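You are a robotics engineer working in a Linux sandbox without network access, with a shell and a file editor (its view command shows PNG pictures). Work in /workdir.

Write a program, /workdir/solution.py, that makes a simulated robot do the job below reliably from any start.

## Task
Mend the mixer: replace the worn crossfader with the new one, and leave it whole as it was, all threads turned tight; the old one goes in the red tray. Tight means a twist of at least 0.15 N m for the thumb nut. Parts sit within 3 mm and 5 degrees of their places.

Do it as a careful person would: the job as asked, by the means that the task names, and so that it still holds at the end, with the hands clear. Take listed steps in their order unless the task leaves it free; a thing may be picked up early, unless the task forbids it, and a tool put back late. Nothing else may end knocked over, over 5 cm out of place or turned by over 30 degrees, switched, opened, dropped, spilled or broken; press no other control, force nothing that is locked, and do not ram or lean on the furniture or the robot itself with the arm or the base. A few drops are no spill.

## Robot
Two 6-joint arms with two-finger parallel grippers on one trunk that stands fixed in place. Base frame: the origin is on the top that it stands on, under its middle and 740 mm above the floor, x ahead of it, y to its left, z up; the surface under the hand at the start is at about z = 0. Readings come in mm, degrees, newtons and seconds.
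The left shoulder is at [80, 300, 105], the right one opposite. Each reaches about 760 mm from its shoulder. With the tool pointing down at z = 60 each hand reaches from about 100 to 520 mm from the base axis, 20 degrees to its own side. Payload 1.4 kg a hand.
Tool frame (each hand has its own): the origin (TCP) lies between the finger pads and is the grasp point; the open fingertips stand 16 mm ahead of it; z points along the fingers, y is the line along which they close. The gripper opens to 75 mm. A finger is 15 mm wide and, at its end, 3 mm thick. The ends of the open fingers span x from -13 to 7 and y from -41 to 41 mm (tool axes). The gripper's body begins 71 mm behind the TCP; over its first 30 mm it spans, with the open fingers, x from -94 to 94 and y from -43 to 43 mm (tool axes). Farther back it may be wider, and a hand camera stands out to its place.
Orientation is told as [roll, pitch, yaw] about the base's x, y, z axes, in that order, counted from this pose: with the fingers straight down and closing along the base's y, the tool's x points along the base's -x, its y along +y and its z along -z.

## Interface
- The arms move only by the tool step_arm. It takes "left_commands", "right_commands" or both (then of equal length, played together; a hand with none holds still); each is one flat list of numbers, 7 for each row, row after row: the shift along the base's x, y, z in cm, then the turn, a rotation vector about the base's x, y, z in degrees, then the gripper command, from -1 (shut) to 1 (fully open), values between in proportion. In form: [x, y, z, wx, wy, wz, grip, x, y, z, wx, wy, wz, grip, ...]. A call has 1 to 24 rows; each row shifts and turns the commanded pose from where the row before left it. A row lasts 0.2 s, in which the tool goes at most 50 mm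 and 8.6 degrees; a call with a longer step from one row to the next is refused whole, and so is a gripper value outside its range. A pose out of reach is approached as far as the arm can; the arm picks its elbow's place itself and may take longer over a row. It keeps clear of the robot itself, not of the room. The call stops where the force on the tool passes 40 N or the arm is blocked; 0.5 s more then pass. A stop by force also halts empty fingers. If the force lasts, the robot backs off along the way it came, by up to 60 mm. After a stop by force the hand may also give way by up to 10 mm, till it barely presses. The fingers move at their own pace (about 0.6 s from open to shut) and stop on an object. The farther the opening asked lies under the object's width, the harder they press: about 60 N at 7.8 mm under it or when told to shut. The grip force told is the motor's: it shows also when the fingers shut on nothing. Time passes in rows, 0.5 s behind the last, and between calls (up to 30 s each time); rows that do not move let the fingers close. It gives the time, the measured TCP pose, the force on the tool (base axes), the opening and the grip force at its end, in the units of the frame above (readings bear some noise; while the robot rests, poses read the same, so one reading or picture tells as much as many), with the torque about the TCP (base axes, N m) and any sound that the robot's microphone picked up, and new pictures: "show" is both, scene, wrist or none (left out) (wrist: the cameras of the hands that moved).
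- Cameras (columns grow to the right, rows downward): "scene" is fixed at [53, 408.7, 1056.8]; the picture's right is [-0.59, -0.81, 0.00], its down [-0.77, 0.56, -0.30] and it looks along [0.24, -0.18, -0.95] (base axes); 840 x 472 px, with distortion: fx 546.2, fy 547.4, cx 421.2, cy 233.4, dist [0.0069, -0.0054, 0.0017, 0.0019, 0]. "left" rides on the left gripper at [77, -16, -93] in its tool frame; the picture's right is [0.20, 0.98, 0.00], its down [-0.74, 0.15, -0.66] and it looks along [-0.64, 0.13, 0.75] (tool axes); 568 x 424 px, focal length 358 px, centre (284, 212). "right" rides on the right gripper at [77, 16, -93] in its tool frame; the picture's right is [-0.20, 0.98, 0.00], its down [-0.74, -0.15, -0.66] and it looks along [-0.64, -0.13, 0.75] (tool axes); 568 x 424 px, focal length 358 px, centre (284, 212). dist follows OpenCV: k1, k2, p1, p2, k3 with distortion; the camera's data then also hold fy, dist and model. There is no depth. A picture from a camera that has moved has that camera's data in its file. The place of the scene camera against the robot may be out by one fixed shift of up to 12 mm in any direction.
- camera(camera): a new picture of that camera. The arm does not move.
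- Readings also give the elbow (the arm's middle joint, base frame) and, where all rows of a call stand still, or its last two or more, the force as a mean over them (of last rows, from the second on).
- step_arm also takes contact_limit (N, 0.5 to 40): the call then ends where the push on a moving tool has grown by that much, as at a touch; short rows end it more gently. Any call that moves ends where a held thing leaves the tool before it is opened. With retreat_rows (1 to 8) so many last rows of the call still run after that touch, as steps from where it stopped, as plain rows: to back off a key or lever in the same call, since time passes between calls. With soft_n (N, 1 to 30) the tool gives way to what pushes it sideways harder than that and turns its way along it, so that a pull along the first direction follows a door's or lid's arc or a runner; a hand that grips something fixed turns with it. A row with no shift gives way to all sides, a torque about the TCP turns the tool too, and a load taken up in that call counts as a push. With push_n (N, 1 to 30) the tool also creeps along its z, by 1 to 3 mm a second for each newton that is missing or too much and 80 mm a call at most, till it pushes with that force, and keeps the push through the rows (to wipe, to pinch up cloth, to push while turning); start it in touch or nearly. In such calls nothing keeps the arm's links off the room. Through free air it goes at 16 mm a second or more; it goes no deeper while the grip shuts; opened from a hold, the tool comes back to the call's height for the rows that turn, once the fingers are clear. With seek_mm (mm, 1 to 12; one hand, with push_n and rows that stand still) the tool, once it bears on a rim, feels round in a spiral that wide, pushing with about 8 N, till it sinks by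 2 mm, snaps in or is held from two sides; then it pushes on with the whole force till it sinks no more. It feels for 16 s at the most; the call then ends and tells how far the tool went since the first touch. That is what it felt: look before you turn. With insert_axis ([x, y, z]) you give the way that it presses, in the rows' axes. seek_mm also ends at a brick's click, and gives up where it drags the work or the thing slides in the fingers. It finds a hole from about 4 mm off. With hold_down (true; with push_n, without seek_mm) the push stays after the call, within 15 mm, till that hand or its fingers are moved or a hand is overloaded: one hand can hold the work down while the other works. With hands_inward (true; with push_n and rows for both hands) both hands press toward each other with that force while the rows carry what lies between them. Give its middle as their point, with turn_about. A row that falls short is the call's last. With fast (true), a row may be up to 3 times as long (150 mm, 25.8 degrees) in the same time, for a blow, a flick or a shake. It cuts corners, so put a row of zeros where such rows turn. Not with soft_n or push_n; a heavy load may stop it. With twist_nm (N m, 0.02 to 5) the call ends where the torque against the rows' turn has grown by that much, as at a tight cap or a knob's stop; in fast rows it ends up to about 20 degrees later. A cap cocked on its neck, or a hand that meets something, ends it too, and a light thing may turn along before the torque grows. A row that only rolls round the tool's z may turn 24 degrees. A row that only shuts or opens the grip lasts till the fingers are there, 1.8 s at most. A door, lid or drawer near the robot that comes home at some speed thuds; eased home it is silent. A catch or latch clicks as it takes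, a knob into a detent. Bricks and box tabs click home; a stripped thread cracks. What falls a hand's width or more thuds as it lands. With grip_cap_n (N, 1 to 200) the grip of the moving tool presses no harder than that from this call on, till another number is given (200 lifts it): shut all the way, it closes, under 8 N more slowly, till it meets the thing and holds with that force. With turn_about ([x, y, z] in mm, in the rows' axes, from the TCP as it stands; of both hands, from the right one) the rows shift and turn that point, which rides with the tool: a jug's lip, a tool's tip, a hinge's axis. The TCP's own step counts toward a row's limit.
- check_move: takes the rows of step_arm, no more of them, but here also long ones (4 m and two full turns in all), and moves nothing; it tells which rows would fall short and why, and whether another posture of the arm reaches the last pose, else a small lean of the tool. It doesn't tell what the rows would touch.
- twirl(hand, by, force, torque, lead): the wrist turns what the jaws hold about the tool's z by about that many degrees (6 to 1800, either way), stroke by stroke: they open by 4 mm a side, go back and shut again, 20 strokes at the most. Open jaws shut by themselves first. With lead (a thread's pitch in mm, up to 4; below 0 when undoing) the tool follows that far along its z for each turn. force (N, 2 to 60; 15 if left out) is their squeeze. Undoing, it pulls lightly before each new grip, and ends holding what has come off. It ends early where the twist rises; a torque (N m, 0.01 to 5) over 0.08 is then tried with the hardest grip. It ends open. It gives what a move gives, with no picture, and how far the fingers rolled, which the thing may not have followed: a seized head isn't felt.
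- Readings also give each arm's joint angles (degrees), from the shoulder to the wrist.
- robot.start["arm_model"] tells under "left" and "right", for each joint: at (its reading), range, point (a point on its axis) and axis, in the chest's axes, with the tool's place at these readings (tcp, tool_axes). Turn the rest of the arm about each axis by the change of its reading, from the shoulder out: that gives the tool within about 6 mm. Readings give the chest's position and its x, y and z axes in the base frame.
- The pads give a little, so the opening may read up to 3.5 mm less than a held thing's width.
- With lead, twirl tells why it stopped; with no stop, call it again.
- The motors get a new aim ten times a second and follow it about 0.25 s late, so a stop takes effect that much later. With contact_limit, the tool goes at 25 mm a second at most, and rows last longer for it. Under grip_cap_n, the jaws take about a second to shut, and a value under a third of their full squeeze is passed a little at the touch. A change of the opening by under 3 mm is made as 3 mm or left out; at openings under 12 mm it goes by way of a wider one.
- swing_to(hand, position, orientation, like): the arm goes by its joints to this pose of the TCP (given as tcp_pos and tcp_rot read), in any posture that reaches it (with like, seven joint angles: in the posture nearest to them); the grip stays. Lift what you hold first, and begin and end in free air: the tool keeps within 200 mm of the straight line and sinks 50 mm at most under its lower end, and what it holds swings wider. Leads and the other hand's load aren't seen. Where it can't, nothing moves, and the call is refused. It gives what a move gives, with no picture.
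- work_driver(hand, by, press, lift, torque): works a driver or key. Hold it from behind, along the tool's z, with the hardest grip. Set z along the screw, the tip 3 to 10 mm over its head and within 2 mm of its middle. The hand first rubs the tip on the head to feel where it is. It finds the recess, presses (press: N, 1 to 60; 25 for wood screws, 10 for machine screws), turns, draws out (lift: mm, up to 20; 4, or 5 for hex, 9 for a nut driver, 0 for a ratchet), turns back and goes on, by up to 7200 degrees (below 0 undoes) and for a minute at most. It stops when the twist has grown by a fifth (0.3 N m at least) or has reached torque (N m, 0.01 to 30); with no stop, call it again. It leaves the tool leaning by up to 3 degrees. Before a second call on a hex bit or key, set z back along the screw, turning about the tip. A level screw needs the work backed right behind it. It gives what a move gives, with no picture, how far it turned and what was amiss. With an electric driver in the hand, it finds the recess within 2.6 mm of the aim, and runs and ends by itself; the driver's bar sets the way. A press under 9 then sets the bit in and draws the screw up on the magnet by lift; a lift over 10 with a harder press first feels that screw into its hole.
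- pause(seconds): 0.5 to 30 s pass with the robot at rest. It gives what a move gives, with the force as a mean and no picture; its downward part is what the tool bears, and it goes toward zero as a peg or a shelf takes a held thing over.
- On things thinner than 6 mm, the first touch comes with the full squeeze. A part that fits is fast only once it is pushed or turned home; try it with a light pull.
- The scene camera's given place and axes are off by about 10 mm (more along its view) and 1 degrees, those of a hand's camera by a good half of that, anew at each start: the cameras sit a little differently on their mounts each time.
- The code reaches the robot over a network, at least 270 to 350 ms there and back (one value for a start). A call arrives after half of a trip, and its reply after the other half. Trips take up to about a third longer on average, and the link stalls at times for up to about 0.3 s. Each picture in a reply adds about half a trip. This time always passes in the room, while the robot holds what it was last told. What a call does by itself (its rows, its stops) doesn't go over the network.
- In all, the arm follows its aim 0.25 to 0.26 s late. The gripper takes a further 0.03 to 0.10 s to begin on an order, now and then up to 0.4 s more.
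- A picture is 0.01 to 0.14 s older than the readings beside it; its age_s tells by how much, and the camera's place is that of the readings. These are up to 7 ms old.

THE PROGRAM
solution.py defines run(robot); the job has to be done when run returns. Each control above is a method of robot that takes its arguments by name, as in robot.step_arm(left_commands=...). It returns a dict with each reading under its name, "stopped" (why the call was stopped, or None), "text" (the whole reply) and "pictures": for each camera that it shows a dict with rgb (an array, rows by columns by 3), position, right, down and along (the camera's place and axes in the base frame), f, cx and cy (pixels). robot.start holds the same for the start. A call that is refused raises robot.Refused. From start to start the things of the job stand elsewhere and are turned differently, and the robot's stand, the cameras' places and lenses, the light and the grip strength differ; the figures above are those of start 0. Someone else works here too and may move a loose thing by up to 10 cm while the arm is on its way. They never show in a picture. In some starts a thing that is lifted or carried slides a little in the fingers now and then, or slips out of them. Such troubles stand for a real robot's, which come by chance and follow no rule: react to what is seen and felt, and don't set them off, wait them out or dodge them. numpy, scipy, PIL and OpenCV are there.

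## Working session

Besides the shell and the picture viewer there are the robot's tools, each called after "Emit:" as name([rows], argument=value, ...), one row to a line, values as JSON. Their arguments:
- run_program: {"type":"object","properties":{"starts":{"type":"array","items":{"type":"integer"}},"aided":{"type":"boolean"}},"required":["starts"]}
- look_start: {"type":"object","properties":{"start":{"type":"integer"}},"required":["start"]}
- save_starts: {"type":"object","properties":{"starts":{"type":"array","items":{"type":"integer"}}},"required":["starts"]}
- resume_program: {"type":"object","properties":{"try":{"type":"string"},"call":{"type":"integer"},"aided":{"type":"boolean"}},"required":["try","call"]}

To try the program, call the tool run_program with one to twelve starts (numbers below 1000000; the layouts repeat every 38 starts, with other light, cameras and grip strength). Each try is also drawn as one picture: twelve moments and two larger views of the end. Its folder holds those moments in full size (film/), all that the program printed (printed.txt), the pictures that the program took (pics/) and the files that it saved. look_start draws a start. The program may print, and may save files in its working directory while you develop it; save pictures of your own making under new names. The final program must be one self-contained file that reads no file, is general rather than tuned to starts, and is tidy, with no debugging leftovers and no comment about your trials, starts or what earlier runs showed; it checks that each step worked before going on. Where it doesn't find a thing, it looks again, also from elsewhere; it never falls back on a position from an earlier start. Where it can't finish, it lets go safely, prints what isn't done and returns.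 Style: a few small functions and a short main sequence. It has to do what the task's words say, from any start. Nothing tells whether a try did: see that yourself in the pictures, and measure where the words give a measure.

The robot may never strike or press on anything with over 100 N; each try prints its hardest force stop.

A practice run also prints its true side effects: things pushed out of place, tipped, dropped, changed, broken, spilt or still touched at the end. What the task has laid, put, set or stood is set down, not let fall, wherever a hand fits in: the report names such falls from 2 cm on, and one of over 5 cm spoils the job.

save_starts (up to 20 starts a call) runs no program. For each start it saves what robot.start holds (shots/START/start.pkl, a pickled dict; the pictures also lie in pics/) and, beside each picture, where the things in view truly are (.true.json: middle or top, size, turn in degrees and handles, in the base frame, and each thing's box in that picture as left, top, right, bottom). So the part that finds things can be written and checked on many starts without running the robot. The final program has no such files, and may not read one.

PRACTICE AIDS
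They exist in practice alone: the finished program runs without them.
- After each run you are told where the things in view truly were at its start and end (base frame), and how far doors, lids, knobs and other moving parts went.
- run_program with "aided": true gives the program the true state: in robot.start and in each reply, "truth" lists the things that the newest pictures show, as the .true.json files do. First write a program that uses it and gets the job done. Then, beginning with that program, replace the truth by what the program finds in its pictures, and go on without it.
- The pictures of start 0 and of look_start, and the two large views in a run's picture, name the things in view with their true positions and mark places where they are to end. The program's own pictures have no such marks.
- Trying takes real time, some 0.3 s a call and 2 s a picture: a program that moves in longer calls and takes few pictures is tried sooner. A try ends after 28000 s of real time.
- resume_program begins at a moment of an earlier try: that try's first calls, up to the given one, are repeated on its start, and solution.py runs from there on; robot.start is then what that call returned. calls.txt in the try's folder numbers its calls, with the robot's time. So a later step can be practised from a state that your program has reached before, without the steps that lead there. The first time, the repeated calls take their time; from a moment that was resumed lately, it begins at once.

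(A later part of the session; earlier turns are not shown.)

```bash
cd /workdir && cat src/10_geometry.py src/20_shapes.py src/30_vision.py
```

```text
"""Replace the crossfader of a scratch mixer with one arm, guided by its hand camera.

Lengths are in mm and angles in degrees. Poses are 4 x 4 matrices in the frame of the arm's
readings. These are only good locally, so every part is measured again right where it is handled.
"""
from collections import Counter, namedtuple
from copy import copy
from dataclasses import dataclass, replace
from functools import cached_property, partial, reduce

import cv2
import numpy as np
from scipy.linalg import expm, logm
from scipy.spatial.transform import Rotation

inv = np.linalg.inv
norm = np.linalg.norm


class Trouble(Exception):
    """A step did not work out."""


# ---------------------------------------------------------------- poses

def pose(x=0.0, y=0.0, z=0.0, roll=0.0, pitch=0.0, yaw=0.0):
    matrix = np.eye(4)
    matrix[:3, :3] = Rotation.from_euler("xyz", [roll, pitch, yaw], degrees=True).as_matrix()
    matrix[:3, 3] = x, y, z
    return matrix


def to_pose(twist):
    """The pose for a shift and a rotation vector."""
    matrix = np.eye(4)
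    matrix[:3, :3] = cv2.Rodrigues(np.radians(twist[3:]))[0]
    matrix[:3, 3] = twist[:3]
    return matrix


def to_twist(matrix):
    return np.r_[matrix[:3, 3], Rotation.from_matrix(matrix[:3, :3]).as_rotvec(degrees=True)]


def step_between(a, b):
    """Shift and turn, in the base's axes, that lead from one pose to another."""
    return np.r_[b[:3, 3] - a[:3, 3], to_twist(b @ inv(a))[3:]]


def stepped(a, step):
    b = to_pose(np.r_[0, 0, 0, step[3:]]) @ a
    b[:3, 3] = a[:3, 3] + step[:3]
    return b


def steps_along(path):
    return [step_between(a, b) for a, b in zip(path, path[1:])]


def apply(matrix, points):
    """Points moved by a pose, or by each of a stack of poses."""
    shift = matrix[..., None, :3, 3] if matrix.ndim > 2 else matrix[:3, 3]
    return np.asarray(points, float) @ np.swapaxes(matrix[..., :3, :3], -1, -2) + shift


def heading(matrix):
    return np.degrees(np.arctan2(matrix[1, 0], matrix[0, 0]))


def angle_between(a, b):
    return np.degrees(np.arccos(np.clip(a @ b, -1, 1)))


DOWN = pose(pitch=180)


# ---------------------------------------------------------------- what the things look like

MAT, BOARD, RED, BLUE, BEIGE = (90, 135, 100), (45, 100, 55), (205, 45, 40), (60, 110, 205), (195, 185, 170)
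BLACK, FINGER, PANEL, CASE, SLOT = (30, 30, 32), (40, 40, 40), (48, 48, 55), (50, 55, 60), (65, 63, 60)
DECK, SILVER, WHITE = (140, 140, 150), (190, 190, 198), (225, 225, 225)
HOLE, KNURL, FLAT = (8, 8, 8), (28, 34, 30), (52, 48, 52)


class Shape:
    """Flat coloured faces, and thin dark lines printed on them."""

    def __init__(self, faces=(), lines=()):
        self.faces, self.lines = list(faces), list(lines)

    def __add__(self, other):
        return Shape(self.faces + other.faces, self.lines + other.lines)

    def at(self, place):
        faces = [(apply(place, corners), place[:3, :3] @ normal, colour) for corners, normal, colour in self.faces]
        return Shape(faces, [apply(place, line) for line in self.lines])

    def shaded(self, place, light=0.6):
        """The shape as it looks in light from above."""
        return Shape([(corners, normal, colour if place[2, :3] @ normal > 0.6 else tuple(light * np.array(colour)))
                      for corners, normal, colour in self.faces], self.lines)

    def outline(self, eye):
        """The edges that part two colours as seen from this point, and which of them are lines."""
        edges = Counter()
        for corners, normal, colour in self.faces:
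            if normal @ (eye - corners[0]) > 0:
                keys = list(map(tuple, corners.round(4).tolist()))
                edges.update((min(a, b), max(a, b), colour) for a, b in zip(keys, keys[1:] + keys[:1]))
        ends = list(dict.fromkeys(key[:2] for key, count in edges.items() if count == 1))
        return np.array(ends + self.lines), np.arange(len(ends) + len(self.lines)) >= len(ends)


def face(corners, colour):
    """A face whose corners run anticlockwise as seen from outside."""
    corners = np.array(corners, float)
    normal = np.cross(corners, np.roll(corners, -1, 0)).sum(0)
    return Shape([(corners, normal / norm(normal), colour)])


def oblong(x, y, z, length, width):
    return np.array([(x + i * length / 2, y + j * width / 2, z) for i, j in ((-1, -1), (1, -1), (1, 1), (-1, 1))])


def circle(x, y, z, diameter, corners=20):
    angles = np.arange(corners) * 2 * np.pi / corners
    return np.c_[np.cos(angles), np.sin(angles), 0 * angles] * diameter / 2 + (x, y, z)


def walls(rings, colour):
    return total(face([low[k - 1], low[k], high[k], high[k - 1]], colour)
                 for low, high in zip(rings, rings[1:]) for k in range(len(low)))


def solid(rings, colour, top=None):
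    """A body lofted through rings of corners, from the lowest up."""
    return walls(rings, colour) + face(rings[0][::-1], colour) + face(rings[-1], top or colour)


def block(x, y, low, high, length, width, colour, top=None):
    return solid([oblong(x, y, z, length, width) for z in (low, high)], colour, top)


def peg(x, y, low, high, diameter, colour, top=None, corners=20):
    return solid([circle(x, y, z, diameter, corners) for z in (low, high)], colour, top)


def total(shapes):
    return sum(shapes, Shape())


def fingers(gap):
    """The fingers and the front of the gripper's body, in the tool's frame."""
    sections = ((-66, -78.4, 3.9, 25.2), (-52.4, -66.5, 3.2, 25.2), (-10.4, -29.7, 1.1, 7.5), (16, -6.5, -0.2, 2.75))
    shape = Shape()
    for side in (1, -1):
        rings = [np.array([(back, inner, z), (6.8, inner, z), (6.8, outer, z), (back, outer, z)])
                 for z, back, inner, outer in sections]
        shape += solid([((ring + (0, gap / 2, 0)) * (1, side, 1))[::side] for ring in rings], FINGER)
    return shape


def case_shape():
    """The bare mixer: x runs across it, y to its rear."""
    rim, well, floor = oblong(0, -75, 58, 220, 150), oblong(0, -107, 58, 124, 72), oblong(0, -107, 33.3, 124, 72)
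    shape = walls([oblong(0, -75, 5, 220, 150), rim], CASE) + walls([rim, well], DECK) + walls([well, floor], CASE)
    shape += face(floor, BOARD) + block(0, 75, 5, 59.7, 220.4, 150, CASE, PANEL)
    for side in (-1, 1):
        shape += face(oblong(side * 36, -38, 58.05, 3, 52), SLOT) + block(side * 44.25, -107, 34.5, 47, 3, 27.6, WHITE)
        shape += total(block(side * 38.05, y, 34.5, 47, 9.4, 3, WHITE) for y in (-119.3, -94.7))
        for k, colour in enumerate([SILVER] * 3 + [RED]):
            knob = [circle(side * 52.1, 35.5 + 31 * k, z, diameter, 12) for z, diameter in ((61, 15), (75.4, 10.8))]
            shape += solid(knob, PANEL, colour)
        for k, colour in enumerate([(30, 90, 40)] * 5 + [(110, 90, 20)] * 2 + [(110, 25, 25)] * 2):
            shape += face(oblong(side * 6.5, 30 + 10 * k, 59.8, 6.6, 5.9), colour)
    return shape


def plate_shape():
    shape = block(0, 0, 0, 3, 218, 147, SILVER) + face(oblong(0, -32, 3.05, 58, 5), SLOT)
    marks = np.arange(-4, 5) * 6.25
    shape += Shape(lines=[np.array([(x, -38, 3.05), (x, -48.5, 3.05)]) for x in marks])
    for side in (-1, 1):
        shape += block(side * 94.3, 27.6, 3, 19.9, 10.8, 63.7, BLACK)
        shape += face(oblong(side * 36, 36.8, 3.05, 5.1, 56), SLOT) + face(oblong(side * 85, -47, 3.05, 8, 8), SLOT)
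        shape += Shape(lines=[np.array([(side * 36 + k * x, 36.85 + y, 3.05) for x in (5.5, 16.5)])
                              for y in marks for k in (-1, 1)])
    return shape


def nut_shape():
    return peg(0, 0, 0.35, 4.7, 14, BLACK, corners=16) + peg(0, 0, 4.7, 15.65, 23, BLACK, corners=24)


def loose_nut_shape():
    """A nut off its stud: its hole shows, and its flats are lighter than its knurl."""
    shape = peg(0, 0, 0.3, 15.7, 6.4, HOLE, corners=12)
    for low, high, diameter in ((0.35, 4.7, 14), (4.7, 15.65, 23)):
        rings = [circle(0, 0, z, diameter, 24) for z in (low, high)]
        shape += walls(rings, KNURL) + face(rings[0][::-1], FLAT) + face(rings[1], FLAT)
    return shape


def fader_shape(colour):
    body = block(0, 0, 0, 2, 80, 19, MAT) + block(0, 0, 2, 21.7, 83.6, 19.6, colour)
    return body + face(oblong(0, 0, 21.75, 54, 3), SLOT) + block(0, 0, 21.7, 38, 7.8, 2, SILVER)


def tray_shape():
    rim = circle(0, 0, 25, 20, 12) @ pose(yaw=-15)[:3, :3]
    rim[:, :2] += np.sign(rim[:, :2]) * (65, 45)
    return solid([rim * (0.93, 0.9, 0), rim], RED)


PALM = block(-30, 0, -100, -66, 96, 110, FINGER)


# ---------------------------------------------------------------- fitting shapes to pictures

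TINTS = (RED, BLUE, MAT, SILVER, BLACK)


class View:
    """A picture with the pose of its camera and the parts of the robot that show in it."""
    blur = 0.7

    def __init__(self, picture, camera=None, hand=()):
        self.rgb, self.hand = picture["rgb"].astype(np.float32), list(hand)
        self.lens = np.array([picture["f"], picture.get("fy", picture["f"])])
        self.centre = np.array([picture["cx"], picture["cy"]]) - 0.5
        self.matrix = np.r_[np.c_[np.diag(self.lens), self.centre], [(0, 0, 1)]]
        if picture.get("dist") is not None:
            self.rgb = cv2.undistort(self.rgb, self.matrix, np.asarray(picture["dist"], float))
        self.size = np.array(self.rgb.shape[1::-1])
        self.smooth = cv2.GaussianBlur(self.rgb, (0, 0), self.blur)
        self.camera = camera_pose(picture) if camera is None else camera

    def tone(self, rgb):
        """Colours as this view shows them."""
        return rgb

    def project(self, points):
        """Pixels of points that are given in the camera's frame."""
        return points[..., :2] / np.maximum(points[..., 2:], 1) * self.lens + self.centre

    def pixels(self, points):
        return self.project(apply(inv(self.camera), points))

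    def inside(self, pixels, margin=0):
        return ((pixels >= margin) & (pixels <= self.size - 1 - margin)).all(-1)

    def overhead(self, image, corner, cell, count):
        """An image of this view, laid onto a square grid that starts at a pose."""
        plane = (inv(self.camera) @ corner)[:3, [0, 1, 3]] * (cell, cell, 1)
        return cv2.warpPerspective(image, self.matrix @ plane, (count, count), flags=cv2.WARP_INVERSE_MAP)

    def toned(self, tone, blur):
        view = copy(self)
        view.tone, view.blur = tone, blur
        view.rgb = view.smooth = cv2.GaussianBlur(tone(self.rgb), (0, 0), blur)
        return view

    @property
    def plain(self):
        return self

    @cached_property
    def hues(self):
        """This view without its brightness, and so without shadows."""
        return self.toned(lambda rgb: 1000 * (rgb + 4) / (rgb + 4).sum(-1, keepdims=True), 1.8)

    @cached_property
    def lifted(self):
        """This view with its dark parts brought out."""
        return self.toned(lambda rgb: 70 * np.log(rgb + 3), 1.0)

    @cached_property
    def coarse(self):
        """This view at a quarter of its size, in which a fit reaches farther."""
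        (f, fy), (cx, cy) = self.lens / 4, (self.centre + 0.5) / 4
        rgb = cv2.resize(self.rgb, None, fx=0.25, fy=0.25, interpolation=cv2.INTER_AREA)
        return View(dict(rgb=rgb, f=f, fy=fy, cx=cx, cy=cy), self.camera, self.hand)

    @cached_property
    def tints(self):
        """For each of the tints, where the picture may show it. The mat sets the white balance."""
        soft = cv2.GaussianBlur(self.rgb, (0, 0), 1.2) + 4
        r, g, b = np.moveaxis(soft, -1, 0)
        green = (g > 1.15 * r) & (g > 1.08 * b) & (g > 50)
        masks = tints_of(soft * MAT / np.median(soft[green], 0) if green.mean() > 0.03 else soft)
        masks[TINTS.index(BLUE)] |= (b > 200) & (b > r + 25) & (b > g + 5)
        return masks

    def votes(self, tint, others, beside=True):
        """1 where the picture has this tint, -1 where it has not, 0 where a known thing is in the way.

        For what may lie on the other things, not beside them, only their parts of this tint are in the way.
        """
        colours, _, owner = render(self, self.hand + others)
        hidden = (owner >= 0) & (beside | (owner < len(self.hand)) | tints_of(colours)[TINTS.index(tint)])
        hidden = cv2.dilate(hidden.astype(np.uint8), np.ones((5, 5)))
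        return np.where(self.tints[TINTS.index(tint)], 1, -1).astype(np.float32) * (1 - hidden)


def tints_of(rgb):
    r, g, b = np.moveaxis(rgb, -1, 0)
    red, blue = r > 1.5 * np.maximum(g, b), (b > 1.3 * g) & (b > 1.7 * r) & (b > 42)
    green = (g > 1.25 * r) & (g > 1.13 * b) & (g < 2.4 * r) & (g > 35)
    grey = ~(red | blue | green)
    return np.array([red, blue, green, grey & (g > 95), grey & (g < 120)])


def camera_pose(picture):
    matrix = np.eye(4)
    axes = np.column_stack([picture["right"], picture["down"], picture["along"]])
    matrix[:3, :3] = Rotation.from_matrix(axes).as_matrix()
    matrix[:3, 3] = picture["position"]
    return matrix


def sample(image, pixels):
    grid = pixels.reshape(len(pixels), -1, 2).astype(np.float32)
    values = cv2.remap(image, grid, None, cv2.INTER_LINEAR, borderMode=cv2.BORDER_REPLICATE)
    return values.reshape(pixels.shape[:-1] + image.shape[2:])


def relief(image, width):
    """The span of an image's values around each pixel."""
    return cv2.morphologyEx(image, cv2.MORPH_GRADIENT, np.ones((width, width)))


def clip_near(corners, near=15):
    """The part of a polygon that lies in front of the camera."""
    if corners[:, 2].min() >= near:
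        return corners
    kept = []
    for a, b in zip(corners, np.roll(corners, -1, 0)):
        if a[2] >= near:
            kept.append(a)
        if (a[2] >= near) != (b[2] >= near):
            kept.append(a + (b - a) * (near - a[2]) / (b[2] - a[2]))
    return np.array(kept)


def render(view, things):
    """Flat colours, inverse depth and the index of the thing seen, for (shape, pose) pairs."""
    width, height = view.size
    colours = np.full((height, width, 3), MAT, np.float32)
    nearness = np.zeros((height, width), np.float32)
    owner = np.full((height, width), -1, np.int8)
    us, vs = ((np.arange(n, dtype=np.float32) - c) / f for n, c, f in zip(view.size, view.centre, view.lens))
    for index, (shape, place) in enumerate(things):
        local = inv(view.camera) @ place
        for corners, normal, colour in shape.faces:
            corners, normal = apply(local, corners), local[:3, :3] @ normal
            distance = normal @ corners[0]
            if distance > -0.1 or corners[:, 2].max() < 16:
                continue
            outline = view.project(clip_near(corners))
            u0, v0 = np.clip(outline.min(0), 0, view.size).astype(int)
            u1, v1 = np.clip(outline.max(0) + 2, 0, view.size).astype(int)
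            if u0 >= u1 or v0 >= v1:
                continue
            mask = np.zeros((v1 - v0, u1 - u0), np.uint8)
            cv2.fillPoly(mask, [((outline - (u0, v0)) * 16).round().astype(np.int32)], 1, shift=4)
            a, b, c = normal / distance
            near = np.minimum(a * us[u0:u1] + b * vs[v0:v1, None] + c, 1 / max(corners[:, 2].min(), 15))
            box = np.s_[v0:v1, u0:u1]
            won = (mask > 0) & (near > nearness[box])
            colours[box][won], nearness[box][won], owner[box][won] = colour, near[won], index
    return colours, nearness, owner


class Edges:
    """Points on those edges of a shape that should show in a view, with the contrast across them."""

    def __init__(self, view, shape, place, others, faint):
        local, shape = inv(view.camera) @ place, shape.shaded(place)
        self.ends, thin = shape.outline(inv(local)[:3, 3])
        spans = norm(np.diff(view.project(apply(local, self.ends)), axis=1)[:, 0], axis=1)
        counts = np.clip((spans / 5).round(), 1, 70).astype(int)
        which = np.repeat(np.arange(len(counts)), counts)
        share = np.concatenate([(np.arange(n) + 0.5) / n for n in counts])[:, None]
        self.ends, self.thin, self.share = self.ends[which], thin[which], share
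        self.points = self.ends[:, 0] * (1 - share) + self.ends[:, 1] * share
        self.contrast = np.zeros_like(self.points)
        seen, pixels, normals = self.projected(view, local)
        colours, nearness, owner = render(view, [(shape, place), *others])
        sides = pixels[:, None] + normals[:, None] * np.array([-2.2, 0, 2.2])[:, None]
        u, v = np.clip(sides.round(), 0, view.size - 1).astype(int).T
        depth = 1 / np.maximum(nearness[v, u], 1e-5)
        before, on, after = view.tone(colours[v, u])
        self.contrast = np.where(self.thin[:, None], on, after - before)
        covered = (owner[v, u] > 0) & (depth < seen[:, 2] - 2)
        strong = norm(self.contrast, axis=1) > np.where(self.thin, 150, faint)
        keep = (seen[:, 2] > 20) & view.inside(pixels, 3) & (depth[1] > seen[:, 2] * 0.98 - 1)
        keep &= ~covered.any(0) & (owner[v, u] == 0).any(0) & strong
        for name in ("ends", "thin", "share", "points", "contrast"):
            setattr(self, name, getattr(self, name)[keep])
        self.contrast /= norm(self.contrast, axis=1, keepdims=True)

    def projected(self, view, local):
        """The points in the camera's frame, their pixels and the edges' normals in the picture."""
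        seen = apply(local, self.points)
        pixels = view.project(seen)
        along = view.project(seen + 0.01 * (self.ends[:, 1] - self.ends[:, 0]) @ local[:3, :3].T) - pixels
        along /= norm(along, axis=1, keepdims=True) + 1e-12
        return seen, pixels, along[:, ::-1] * (-1, 1)

    def match(self, view, pixels, normals, reach):
        """How far across each edge the picture shows it, and how clearly (0 to 1)."""
        offsets = np.arange(-reach - 2, reach + 2.1, 0.5)
        across = pixels[:, None] + normals[:, None] * offsets[:, None]
        along = normals[:, None, ::-1] * (1.5, -1.5)
        colour = sum(sample(view.smooth, across + k * along) for k in (-1, 0, 1)) / 3
        profile = np.einsum("nkc,nc->nk", colour, self.contrast)
        rise = profile[:, 6:-2] - profile[:, 2:-6]
        dip = (profile[:, 8:] + profile[:, :-8] - 2 * profile[:, 4:-4]) * 0.7
        response = np.where(self.thin[:, None], dip, rise)
        offsets = offsets[4:-4]
        middle = response[:, 1:-1]
        peaks = (middle >= response[:, :-2]) & (middle > response[:, 2:]) & (middle > 0)
        best = (peaks * np.abs(middle) * np.exp(-0.5 * (offsets[1:-1] / reach) ** 2)).argmax(1)
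        rows = np.arange(len(best))
        left, top, right = (response[rows, best + k] for k in (0, 1, 2))
        found = offsets[best + 1] + np.clip(0.25 * (right - left) / (2 * top - left - right + 1e-6), -0.5, 0.5)
        return found, peaks[rows, best] * top ** 2 / (top ** 2 + 12 ** 2)

    def best_shifts(self, view, local, reach, count):
        """The shifts in the picture at which the edges fit best, with their scores."""
        _, pixels, normals = self.projected(view, local)
        chosen = np.arange(0, len(pixels), len(pixels) // 250 + 1)
        steps = np.arange(-reach, reach + 1, 2.0)
        shifts = np.stack(np.meshgrid(steps, steps), -1).reshape(-1, 2)
        spots, across = pixels[chosen, None] + shifts, normals[chosen, None] * 2.5
        soft = cv2.GaussianBlur(view.rgb, (0, 0), 1.6)
        rise = np.einsum("nkc,nc->nk", sample(soft, spots + across) - sample(soft, spots - across), self.contrast[chosen])
        score = (rise / (np.abs(rise) + 25) * view.inside(spots)).mean(0).reshape(len(steps), -1)
        peaks = np.flatnonzero(score >= cv2.dilate(score, np.ones((5, 5))))
        return [(score.flat[k], shifts[k]) for k in peaks[np.argsort(-score.flat[peaks])[:count]]]


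def refine(view, edges, place, guess, spread, reaches):
    """Least squares on the edges, held toward a guess; gives the pose and the share that fits."""
    for reach in reaches:
        local = inv(view.camera) @ place
        seen, pixels, normals = edges.projected(view, local)
        offsets, clarity = edges.match(view, pixels, normals, reach)
        clarity = clarity * view.inside(pixels, 2)
        pull = normals * view.lens / seen[:, 2:]
        pull = np.c_[pull, -(pull * seen[:, :2]).sum(1) / seen[:, 2]] @ local[:3, :3]
        jacobian = np.c_[pull, np.radians(np.cross(edges.points, pull))]
        drift, step = to_twist(inv(guess) @ place), np.zeros(6)
        prior = 1 / np.square(spread)
        for scale in (reach / 2, reach / 3, reach / 4, reach / 4):
            weight = 0.5 * clarity / (1 + ((offsets - jacobian @ step) / scale) ** 2) ** 2
            weighted = jacobian.T * weight
            step = np.linalg.solve(weighted @ jacobian + np.diag(prior), weighted @ offsets - prior * drift)
        place = place @ to_pose(step)
    return place, np.mean(clarity * np.exp(-0.5 * ((offsets - jacobian @ step) / (0.5 + 0.57 * view.blur)) ** 2))


def fit(view, shape, guess, spread, others=(), search=0, faint=30):
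    """The pose of a shape near a guess, and how well it fits (0 to 1).

    spread tells the guess's doubt along and about the shape's axes; search, in pixels, lets the
    shape be sought that far from where the guess shows it; edges of less contrast than faint are left out.
    Printed lines only count at the end, because one scale mark looks like the next.
    """
    edges = Edges(view, Shape(shape.faces), guess, others, faint)
    if len(edges.points) < 8:
        return guess, 0.0
    local = inv(view.camera) @ guess
    middle = apply(local, edges.points).mean(0)
    shifts = [shift for _, shift in edges.best_shifts(view, local, search, 3)] if search else []
    trials = []
    for shift in [np.zeros(2), *shifts]:
        moved = pose(*(view.camera[:3, :3] @ np.r_[shift * middle[2] / view.lens, 0])) @ guess
        trials.append(refine(view, edges, moved, guess, spread, (8, 8, 6, 6, 4, 4, 3) if search else (5, 4, 3)))
    place = max(trials, key=lambda trial: trial[1])[0]
    edges = Edges(view, shape, place, others, faint)
    if len(edges.points) < 8:
        return guess, 0.0
    return refine(view, edges, place, guess, spread, (4, 3, 2.5, 2.5))
```

```bash
cd /workdir && cat src/40_arm.py src/50_things.py
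```

```text
# ---------------------------------------------------------------- the arms

SHOULDER, UPPER_ARM, FOREARM, WRIST_LINK, HAND = (20, 0, 105), 264, 252.2, 75, (44, 0, 164)
SHAKE = np.array([-0.5, 0.5, -0.5, 1, -1, -1])
STILL = np.zeros(6)
FELL_SHORT = "a pose is out of reach"


class Arm:
    """An arm's reach, readings and moves. A posture lists its joints' angles from the base out."""

    def __init__(self, robot, side):
        self.robot, self.side, self.reply, self.opening, self.sounds = robot, side, robot.start, 75, ""
        foot = np.add(robot.start["arm_model"][side]["point"][0], robot.start["chest position"])
        self.base = pose(*foot[:2])
        self.inward = -np.sign(foot[1])
        swing = sorted((173 * self.inward, -148 * self.inward))
        self.limits = np.array([swing, (-88, 118), (10, 161), (-74, 101.5), (-88, 88), (-118, 118)]).T
        self.mount = inv(self.tool) @ camera_pose(robot.start["pictures"][side])
        self.aim, self.droop, self.residue, self.hitch = self.tool, STILL, STILL, None

    def read(self, name):
        return self.reply[f"{self.side}_{name}"]

    @property
    def tool(self):
        return pose(*self.read("tcp_pos"), *self.read("tcp_rot")) @ DOWN

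    def tool_at(self, posture):
        swing, shoulder, elbow, wrist, sway, roll = posture
        return (self.base @ pose(yaw=swing) @ pose(*SHOULDER, pitch=shoulder) @ pose(z=UPPER_ARM, pitch=elbow)
                @ pose(z=FOREARM, pitch=wrist) @ pose(z=WRIST_LINK, roll=sway) @ pose(yaw=roll) @ pose(*HAND))

    def posture(self, tools):
        wrists = inv(self.base) @ np.asarray(tools) @ inv(pose(*HAND))
        x, y, z = np.moveaxis(wrists[..., :3, 3], -1, 0)
        swing = np.arctan2(y, x)
        cos, sin = np.cos(swing)[..., None], np.sin(swing)[..., None]
        outward = cos * wrists[..., 0, :3] + sin * wrists[..., 1, :3]
        across = cos * wrists[..., 1, :3] - sin * wrists[..., 0, :3]
        pitch = np.arctan2(outward[..., 2], wrists[..., 2, 2]) % (2 * np.pi)
        far = np.hypot(x, y) - SHOULDER[0] - WRIST_LINK * np.sin(pitch)
        high = z - SHOULDER[2] - WRIST_LINK * np.cos(pitch)
        elbow = np.arccos(np.clip((far ** 2 + high ** 2 - UPPER_ARM ** 2 - FOREARM ** 2) / (2 * UPPER_ARM * FOREARM), -1, 1))
        shoulder = np.arctan2(far, high) - np.arctan2(FOREARM * np.sin(elbow), UPPER_ARM + FOREARM * np.cos(elbow))
        sway, roll = np.arcsin(np.clip(-across[..., 2], -1, 1)), np.arctan2(across[..., 0], across[..., 1])
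        return np.degrees(np.stack([swing, shoulder, elbow, pitch - shoulder - elbow, sway, roll], -1))

    def slack(self, tools):
        """How many degrees the joints have to spare at these poses; below 0 they are out of reach."""
        posture = self.posture(tools)
        return np.minimum(posture - self.limits[0], self.limits[1] - posture).min(-1)

    def commands(self, steps):
        rows = [np.r_[step[:3] / 10, step[3:], self.opening / 37.5 - 1] for step in steps]
        return {f"{self.side}_commands": np.ravel(rows).tolist()}

    def reaches(self, path, onward=()):
        """Whether the rest of the robot lets the arm follow a path and go on through a few more poses."""
        picks = np.unique(np.linspace(0, len(path) - 1, 24 - len(onward)).round().astype(int))
        steps = steps_along([self.tool, *np.array(path)[picks], *onward])
        try:
            return "would meet" not in self.robot.check_move(**self.commands(steps))["text"]
        except self.robot.Refused:
            return True

    def play(self, steps, look=False, **options):
        """Runs steps of shift and turn; tells whether they ran to their end.

        Rows count in tenths of a mm and of a degree, so what rounding leaves over is carried on.
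        """
        sums = self.residue + np.cumsum(steps, 0)
        steps, self.residue = np.diff(sums.round(1), axis=0, prepend=0), sums[-1] - sums[-1].round(1)
        for first in range(0, len(steps), 24):
            part, show = steps[first:first + 24], "wrist" if look and first + 24 >= len(steps) else "none"
            try:
                self.reply = self.robot.step_arm(**self.commands(part), show=show, **options)
            except self.robot.Refused as refusal:
                raise Trouble(f"a move was refused ({refusal})")
            self.sounds += str(self.reply.get("heard"))
            self.hitch = self.reply["stopped"] or ("out of reach" in self.reply["text"] and FELL_SHORT)
            self.aim = self.tool if self.hitch else reduce(stepped, part, self.aim)
            if self.hitch:
                return False
        return True

    def run(self, steps, look=False, **options):
        if not self.play(steps, look, **options):
            raise Trouble(self.hitch)

    def relax(self, lower=0):
        """Takes the aim back to where the tool is, or a little lower, so that it hardly presses."""
        self.play(split(step_between(self.aim, pose(z=-lower) @ stepped(self.tool, self.droop)), 8))

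    def free_joints(self):
        """Takes a joint that is stuck at its end off it, by one small turn about the fingertips."""
        if self.slack(self.aim) < 0.5:
            turns = 5 * np.r_[np.eye(6)[3:], -np.eye(6)[3:]]
            self.play([max(turns, key=lambda turn: self.slack(stepped(self.aim, turn)))])

    def aims(self, postures):
        return [self.tool_at(posture) for posture in np.clip(postures, self.limits[0] + 0.5, self.limits[1] - 0.5)]

    def follow(self, path, look=False, settle=False, pace=35):
        """Moves through poses; settle ends with a fading shake, which takes the joints' friction out."""
        postures = self.posture(path) + self.posture(self.aim) - self.posture(self.tool)
        steps = [row for step in steps_along([self.aim, *self.aims(postures)]) for row in split(step, pace)]
        if settle:
            shares = np.r_[0, np.linspace(1, 0, 9) * (-1) ** np.arange(9)]
            steps += steps_along(self.aims(postures[-1] + np.outer(shares, SHAKE)))
        self.run(steps + [STILL] * look, look)
        if settle:
            self.droop = step_between(self.tool, self.aim)

    def rise(self, height, pace=6):
        """Moves the aim up or down; tells how far the tool followed."""
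        before = self.tool[2, 3]
        self.run(split(np.r_[0, 0, height, 0, 0, 0], pace))
        return self.tool[2, 3] - before

    def set_opening(self, opening, **options):
        self.opening = min(opening, 75)
        self.play([STILL], **options)

    def swept(self, start, goal):
        """The poses on the way from one pose to another when all joints turn evenly."""
        first, last = self.posture([start, goal])
        count = int(np.abs(last - first).max() / 5) + 2
        return [self.tool_at(posture) for posture in np.linspace(first, last, count)[1:]]

    def bearing(self, point):
        x, y, _ = apply(inv(self.base), point)
        return np.degrees(np.arctan2(y, x)), np.hypot(x, y)

    def lookout(self, swing, radius=120):
        """A high pose near the arm's foot, with the camera looking outward."""
        return self.base @ pose(yaw=np.clip(swing, *self.limits[:, 0] * 0.95)) @ pose(radius, 0, 150) @ DOWN

    def scan(self, swings):
        """The views from lookouts at these swings toward the other arm."""
        views = []
        for swing in swings:
            self.follow(self.swept(self.tool, self.lookout(swing * self.inward)), look=True)
            views.append(self.view())
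        return views

    def view(self):
        if self.side not in self.reply["pictures"]:
            self.play([STILL], look=True)
        hand = fingers(self.read("finger_gap")) + PALM
        return View(self.reply["pictures"][self.side], self.tool @ self.mount, [(hand, self.tool)])

    def calibrate(self, views):
        """Corrects the camera's mount by the open fingers, which stand out in the mean of these views."""
        mean = View({**self.robot.start["pictures"][self.side], "rgb": np.mean([v.rgb for v in views], 0)}, self.mount)
        trials = [fit(mean, fingers(75), pose(4 * k, 0, -5 * k), (5, 5, 5, 0.3, 0.3, 0.3), search=30) for k in (-1, 0, 1)]
        self.mount = inv(max(trials, key=lambda trial: trial[1])[0]) @ self.mount
        for view in views:
            view.camera = view.hand[0][1] @ self.mount


def split(step, pace):
    count = int(max(norm(step[:3]) / pace, norm(step[3:]) / 8)) + 1
    return [step / count] * count


# ---------------------------------------------------------------- the things of the job

UPRIGHT = pose()
HALF_TURNS, ANY_TURN = (0, 180), range(0, 360, 15)


@dataclass
class Grip:
    """A pose of the hand on a thing. Its cost grows when it has failed; stroke is how far it turns a nut."""
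    pose: np.ndarray
    width: float
    lean: float
    cost: float = 0
    stroke: float = 0


def grips(tips, yaws, width, leans=(0, 10, -10, 20, -20, 30, -30), frame=UPRIGHT, cants=(0,)):
    """Grips with the fingertips at a point, leaning about the line along which they close or canted across it."""
    return [Grip(frame @ pose(*tips, cant, 0, yaw) @ pose(pitch=lean) @ pose(z=16) @ DOWN, width, abs(lean) + 3 * abs(cant))
            for yaw in yaws for lean in leans for cant in cants]


def rolled(size, angle):
    """The pose in which a box meets the ground when it is rolled about its length."""
    turn = pose(roll=-angle)
    return pose(z=np.abs(turn[2, :3]) @ size / 2) @ turn @ pose(z=-size[2] / 2)


def stands(place):
    return place[2, 2] > 0.75


class Thing:
    """Something on the bench. Its frame lies in the middle of its foot.

    turns are those that leave it looking the same, rolls the ways it can lie, and from a roll of short
    it drops upright. seat is its place in the mixer, and entry the height over the seat at which it
    still hangs free. body is its look in the fingers' shadow and closeup its look on the mat, in views
    of these tones. slip tells how far it may be off in a grip, along and about the tool's axes.
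    A part is lost from when it has fallen or is missed till it is touched again.
    """
    shape = body = closeup = tint = seat = place = None
    grips, side_grips, turns, rolls, tones, lost = (), (), HALF_TURNS, (0,), ("plain",), False
    short, entry, sag, raised, least_score = 18, 0, 0, 0, 0.6
    slip = (2, 0.1, 0.5, 0.05, 1, 0.05)

    def __init__(self, name, size, **traits):
        self.name, self.size = name, np.array(size, float)
        vars(self).update(traits)
        self.rests = [rolled(self.size, roll) for roll in self.rolls]

    @property
    def small(self):
        """Whether the thing is too small for one picture to tell its distance well."""
        return self.size.max() < 40

    @property
    def level(self):
        return apply(self.place, self.points)[:, 2].min()

    @property
    def middle(self):
        return apply(self.place, (0, 0, self.size[2] / 2))

    @property
    def rest(self):
        """The way of lying that is nearest to the thing's pose."""
        return max(self.rests, key=lambda rest: rest[2, :3] @ self.place[2, :3])

    @property
    def askew(self):
        return angle_between(self.rest[2, :3], self.place[2, :3]) > 11

    @property
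    def levelled(self):
        """The thing's place on the mat, without the errors in its tilt and height."""
        return pose(*self.middle[:2], yaw=heading(self.place)) @ self.rest

    def grips_at(self, place):
        return self.grips if stands(place) else self.side_grips

    def patch(self, rest):
        """The middle and the extent of what shows in the thing's tint when it rests that way."""
        return apply(rest, (0, 0, self.size[2] / 2)), np.abs(rest[:3, :3]) @ self.size

    @property
    def points(self):
        xs, ys = (np.linspace(-length / 2, length / 2, int(length / 30) + 2) for length in self.size[:2])
        return np.array([(x, y, z) for x in xs for y in ys for z in (0, self.size[2])])

    def distance(self, points):
        return outside(points, self.place, self.size)


def outside(points, place, size):
    """How far points lie outside a box that stands at a place."""
    beyond = np.abs(apply(inv(place @ pose(z=size[2] / 2)), points)) - np.divide(size, 2)
    return norm(np.maximum(beyond, 0), axis=-1) + np.minimum(beyond.max(-1), 0)


def small_part(name, size, **traits):
    """A part that is rolled back upright in steps, held across its length."""
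    ways = [grips((0, 0, 5), (90, 270), 23.4, (0, 18, -18, 36), inv(rolled(size, roll))) for roll in (90, 180)]
    return Thing(name, size, rolls=(0, 90, 180), side_grips=sum(ways, []), **traits)


def cap(name, colour, seat):
    ways = grips((0, 0, 5), (0, 180), 13.5) + grips((0, 0, 5), (90, 270), 23.4)
    body, stripe = block(0, 0, 0.3, 17.8, 23.4, 13.4, colour), face(oblong(0, 0, 18.1, 21.5, 2.5), WHITE)
    return small_part(name, (24, 14, 18), shape=body + stripe, body=body, tint=colour,
                      tones=("plain", "lifted"), grips=ways, seat=seat, entry=13)


def nut(name, seat):
    ways = [replace(grip, stroke=stroke, cost=cost) for stroke, cost in ((135, 0), (75, 25)) for grip in grips((0, 0, 6), ANY_TURN, 23.4)]
    return small_part(name, (24, 24, 16), shape=nut_shape(), closeup=loose_nut_shape(), tint=BLACK,
                      tones=["lifted"], grips=ways, seat=seat, entry=19, turns=ANY_TURN)


def crossfader(name, colour, tint):
    """Upright it is gripped across its width, on its side by its lever or across its height."""
    size = (84, 20, 22)
    lying = inv(rolled(size, 90))
    ways = grips((0, 19.5, 7.5), [90], 7.8, [30], lying)
    for x, yaw in ((17, 0), (-17, 180)):
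        ways += grips((x, 0, 5), [yaw], 21.4, frame=lying)
        ways += grips((x, 0, 10), [yaw], 23.5, range(-24, 25, 8), lying, (14, -14, 19, -19, 24, -24))
    return Thing(name, size, shape=fader_shape(colour), tint=tint, tones=("plain", "hues"), rolls=(0, 90), short=16,
                 grips=grips((0, 0, 9), HALF_TURNS, 19.1), side_grips=ways, seat=pose(0, -107, 35), entry=16,
                 slip=(2, 0.1, 2, 0.05, 2, 0.05))


def red_tray():
    return Thing("red tray", (150, 110, 25), shape=tray_shape(), tint=RED)


class Mixer(Thing):
    """The case with the parts that sit on it."""

    def __init__(self):
        super().__init__("mixer", (220, 300, 81), tint=SILVER, turns=[0], least_score=0.25, case=case_shape())
        ribs = grips((-94.3, 9, 6), (90, 270), 11.6) + grips((94.3, 9, 6), (90, 270), 11.6)
        self.plate = Thing("face plate", (218, 147, 20), shape=plate_shape(), tint=SILVER, grips=ribs, turns=[0],
                           seat=pose(0, -75, 58), entry=23, sag=10, least_score=0.25, slip=(2, 0.5, 2, 1.5, 4, 1))
        self.caps = [cap("left cap", BLACK, pose(-36, -38, 63)), cap("right cap", BLACK, pose(36, -38, 63)),
                     cap("red cap", RED, pose(0, -107, 63, yaw=90))]
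        self.nuts = [nut("left nut", pose(-85, -122, 61)), nut("right nut", pose(85, -122, 61))]
        self.fader = crossfader("worn crossfader", BEIGE, SILVER)
        self.parts = [self.fader, self.plate, *self.nuts, *self.caps]

    @property
    def shape(self):
        hidden = self.parts[:1] if self.plate in self.parts else []
        return self.case + total(part.shape.at(pose(z=part.raised) @ part.seat) for part in self.parts if part not in hidden)

    def patch(self, rest):
        return self.plate.patch(self.plate.seat @ pose(z=-7))

    def distance(self, points):
        boxes = ((0, (220, 300, 61)), (-75, (200, 125, 81)), (82, (120, 110, 76)))
        return np.min([outside(points, self.place @ pose(y=y), size) for y, size in boxes], 0)


# ---------------------------------------------------------------- finding things

def merit(view, shape, place, others):
    """How well a shape's pixels have the right tints, each tint counting for itself; less where few of them show."""
    colours, _, owner = render(view, [(shape.shaded(place, 0), place), *view.hand, *others])
    colours, (red, blue, green, light, dark) = colours[owner == 0], view.tints[:, owner == 0]
    wanted = np.r_[tints_of(colours) & colours.any(1), [~colours.any(1)]]
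    right = [red, blue, green, np.maximum(light, 0.6 * dark), np.maximum(dark, 0.4 * light), ~green]
    counts = wanted.sum(1)
    shares = (wanted * right).sum(1) / np.sqrt(counts + 20)
    return shares.sum() / (counts / np.sqrt(counts + 20) + 0.1).sum() * min(len(colours) / 3000, 1) ** 0.15


def blankness(view, thing, place):
    """1 where a thing's faces are blank in the picture, less where a stripe, slot or hole shows that the pose does not explain."""
    colours, _, owner = render(view, [((thing.closeup or thing.shape).shaded(place), place), *view.hand])
    flat = (owner == 0) & (relief(colours[..., 1] + 300.0 * owner, 7) == 0)
    return max(1 - 3 * (relief(view.lifted.rgb.mean(-1), 3)[flat] > 25).sum() / (flat.sum() + 50), 0.5)


def flips(thing, rest):
    """The turns that change the look of a thing that rests this way, but not the patch it covers."""
    return [0] if 180 in thing.turns and abs(rest[2, 2]) > 0.9 else HALF_TURNS


def sightings(view, votes, thing, middle, radius):
    """The poses at which a patch of the thing's size gets the most votes, with their scores."""
    for rest in thing.rests:
        centre, extent = thing.patch(rest)
        cell = max(extent[:2].min() / 20, radius / 200)
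        inner = (extent[:2] / cell / 2).round().astype(int) * 2 + 1
        outer = inner + 2 * (inner.min() // 4 + 1)
        peaks = []
        for yaw in range(0, 180, 6):
            corner = pose(*middle[:2], middle[2] + centre[2], yaw=yaw) @ pose(-radius, -radius)
            grid = view.overhead(votes, corner, cell, int(2 * radius / cell))
            inside, around = (cv2.boxFilter(grid, -1, box.tolist(), None, (-1, -1), False, cv2.BORDER_CONSTANT) for box in (inner, outer))
            scores = inside / inner.prod() - 0.5 * (around - inside) / (outer.prod() - inner.prod())
            for _ in range(3):
                _, score, _, spot = cv2.minMaxLoc(scores)
                peaks.append((score, corner @ pose(*np.multiply(spot, cell))))
                cv2.circle(scores, spot, int(inner.max()), -1, -1)
        kept = []
        for score, place in sorted(peaks, key=lambda peak: -peak[0]):
            known = [norm((place - k)[:2, 3]) < 0.6 * extent.max() and abs(place[0, :2] @ k[0, :2]) > 0.7 for k in kept]
            if score > thing.least_score and len(kept) < 4 and not any(known):
                kept.append(place)
                yield from ((score, place @ pose(yaw=flip) @ pose(*-centre) @ rest) for flip in flips(thing, rest))


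def measure(view, thing, guess, doubt, others, search, centre=UPRIGHT):
    """The pose of a thing near a guess, and how sure it is (0 to 1).

    doubt tells how far the guess may be off at a centre on the thing: across, up, in tilt and in turn.
    A picture hardly tells the roll of a slim thing, so that is kept.
    """
    guess, shape = guess @ centre, (thing.closeup or thing.shape).at(inv(centre))
    (across, up, tilt, turn), upright = doubt, np.abs(guess[2, :3])
    tilt = np.where([np.delete(thing.size, k).max() < 40 for k in range(3)], 0.1, tilt)
    spread = np.r_[across + (up - across) * upright, tilt + (turn - tilt) * upright]
    trials = [fit(getattr(view, tone), shape, guess, spread, view.hand + others, search) for tone in thing.tones]
    return max(((place @ inv(centre), quality * merit(view, shape, place, others)) for place, quality in trials),
               key=lambda trial: trial[1])


def home_in(view, thing, place, others):
    """Measures a thing from a rough guess; gives its pose and a score, which is 0 if it is not there."""
    doubt, least = (20, 15, 15, 7) if thing.lost else (20, 7, 1.5, 7), 0.5 if thing.lost and not thing.small else 0.3
    stages = [(view.coarse, 14, 0.1), (view.coarse, 6, 0.2)] if thing.size.max() > 100 else []
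    for image, search, needed in stages + [(view, 24, 0.15), (view, 8, least)]:
        place, score = measure(image, thing, place, doubt, [] if thing.lost else others, search)
        if score < needed:
            return place, 0
    return place, score


def old_guesses(views, thing):
    """Poses, each with a view, for a thing that is where it was or has just tipped over."""
    spot = pose(*thing.middle[:2], thing.level, yaw=heading(thing.place))
    tipped = [spot @ pose(yaw=flip) @ rest for rest in thing.rests for flip in flips(thing, rest) if flip or rest is not thing.rest]
    return [(place, view) for view in views for place in [thing.place, *tipped]]


def new_guesses(views, thing, others):
    """Poses, each with a view, from patches of a thing's tint. A lost part may also lie on the mixer."""
    middles, radius, found = [(250, 0, 0)], 600, []
    if thing.place is not None:
        middles = [np.r_[thing.middle[:2], level] for level in ((0, 60) if thing.lost else [thing.level])]
        radius = 450 if thing.lost else 130 + thing.size.max() / 2
    for view in views:
        votes = view.votes(thing.tint, others, beside=not thing.lost)
        found += [(score, place, view) for middle in middles for score, place in sightings(view, votes, thing, middle, radius)]
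    yield from (entry[1:] for entry in sorted(found, key=lambda entry: -entry[0])[:60 if thing.lost else 40])


def likelihood(view, thing, place):
    """How much a pose counts: less in the scene camera, far from where the thing was, or lying another way."""
    weight = (1 if view.hand else 0.6) * (blankness(view, thing, place) if len(thing.rests) > 1 else 1)
    if thing.place is None:
        return weight
    near = thing.lost or norm((place - thing.place)[:2, 3]) < 25 + thing.size.max()
    habit = 0.02 if not thing.small else 0.1 if thing.lost else 0.18
    return weight * (1 if near else 0.6) * (1 - habit * (1 - place[:3, 2] @ thing.place[:3, 2]))


def find(views, thing, others=(), possible=lambda place: True):
    """The possible pose at which a thing is most surely seen in these views, or None."""
    others, best = list(others), (0, None)
    for guesses in ([] if thing.place is None else old_guesses(views, thing), new_guesses(views, thing, others)):
        for guess, view in guesses:
            place, score = home_in(view, thing, guess, others)
            if score > best[0] and possible(place):
                best = max(best, (score * likelihood(view, thing, place), place), key=lambda trial: trial[0])
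        if best[0] > (0.42 if thing.small else 0.55):
            break
    return best[1]
```

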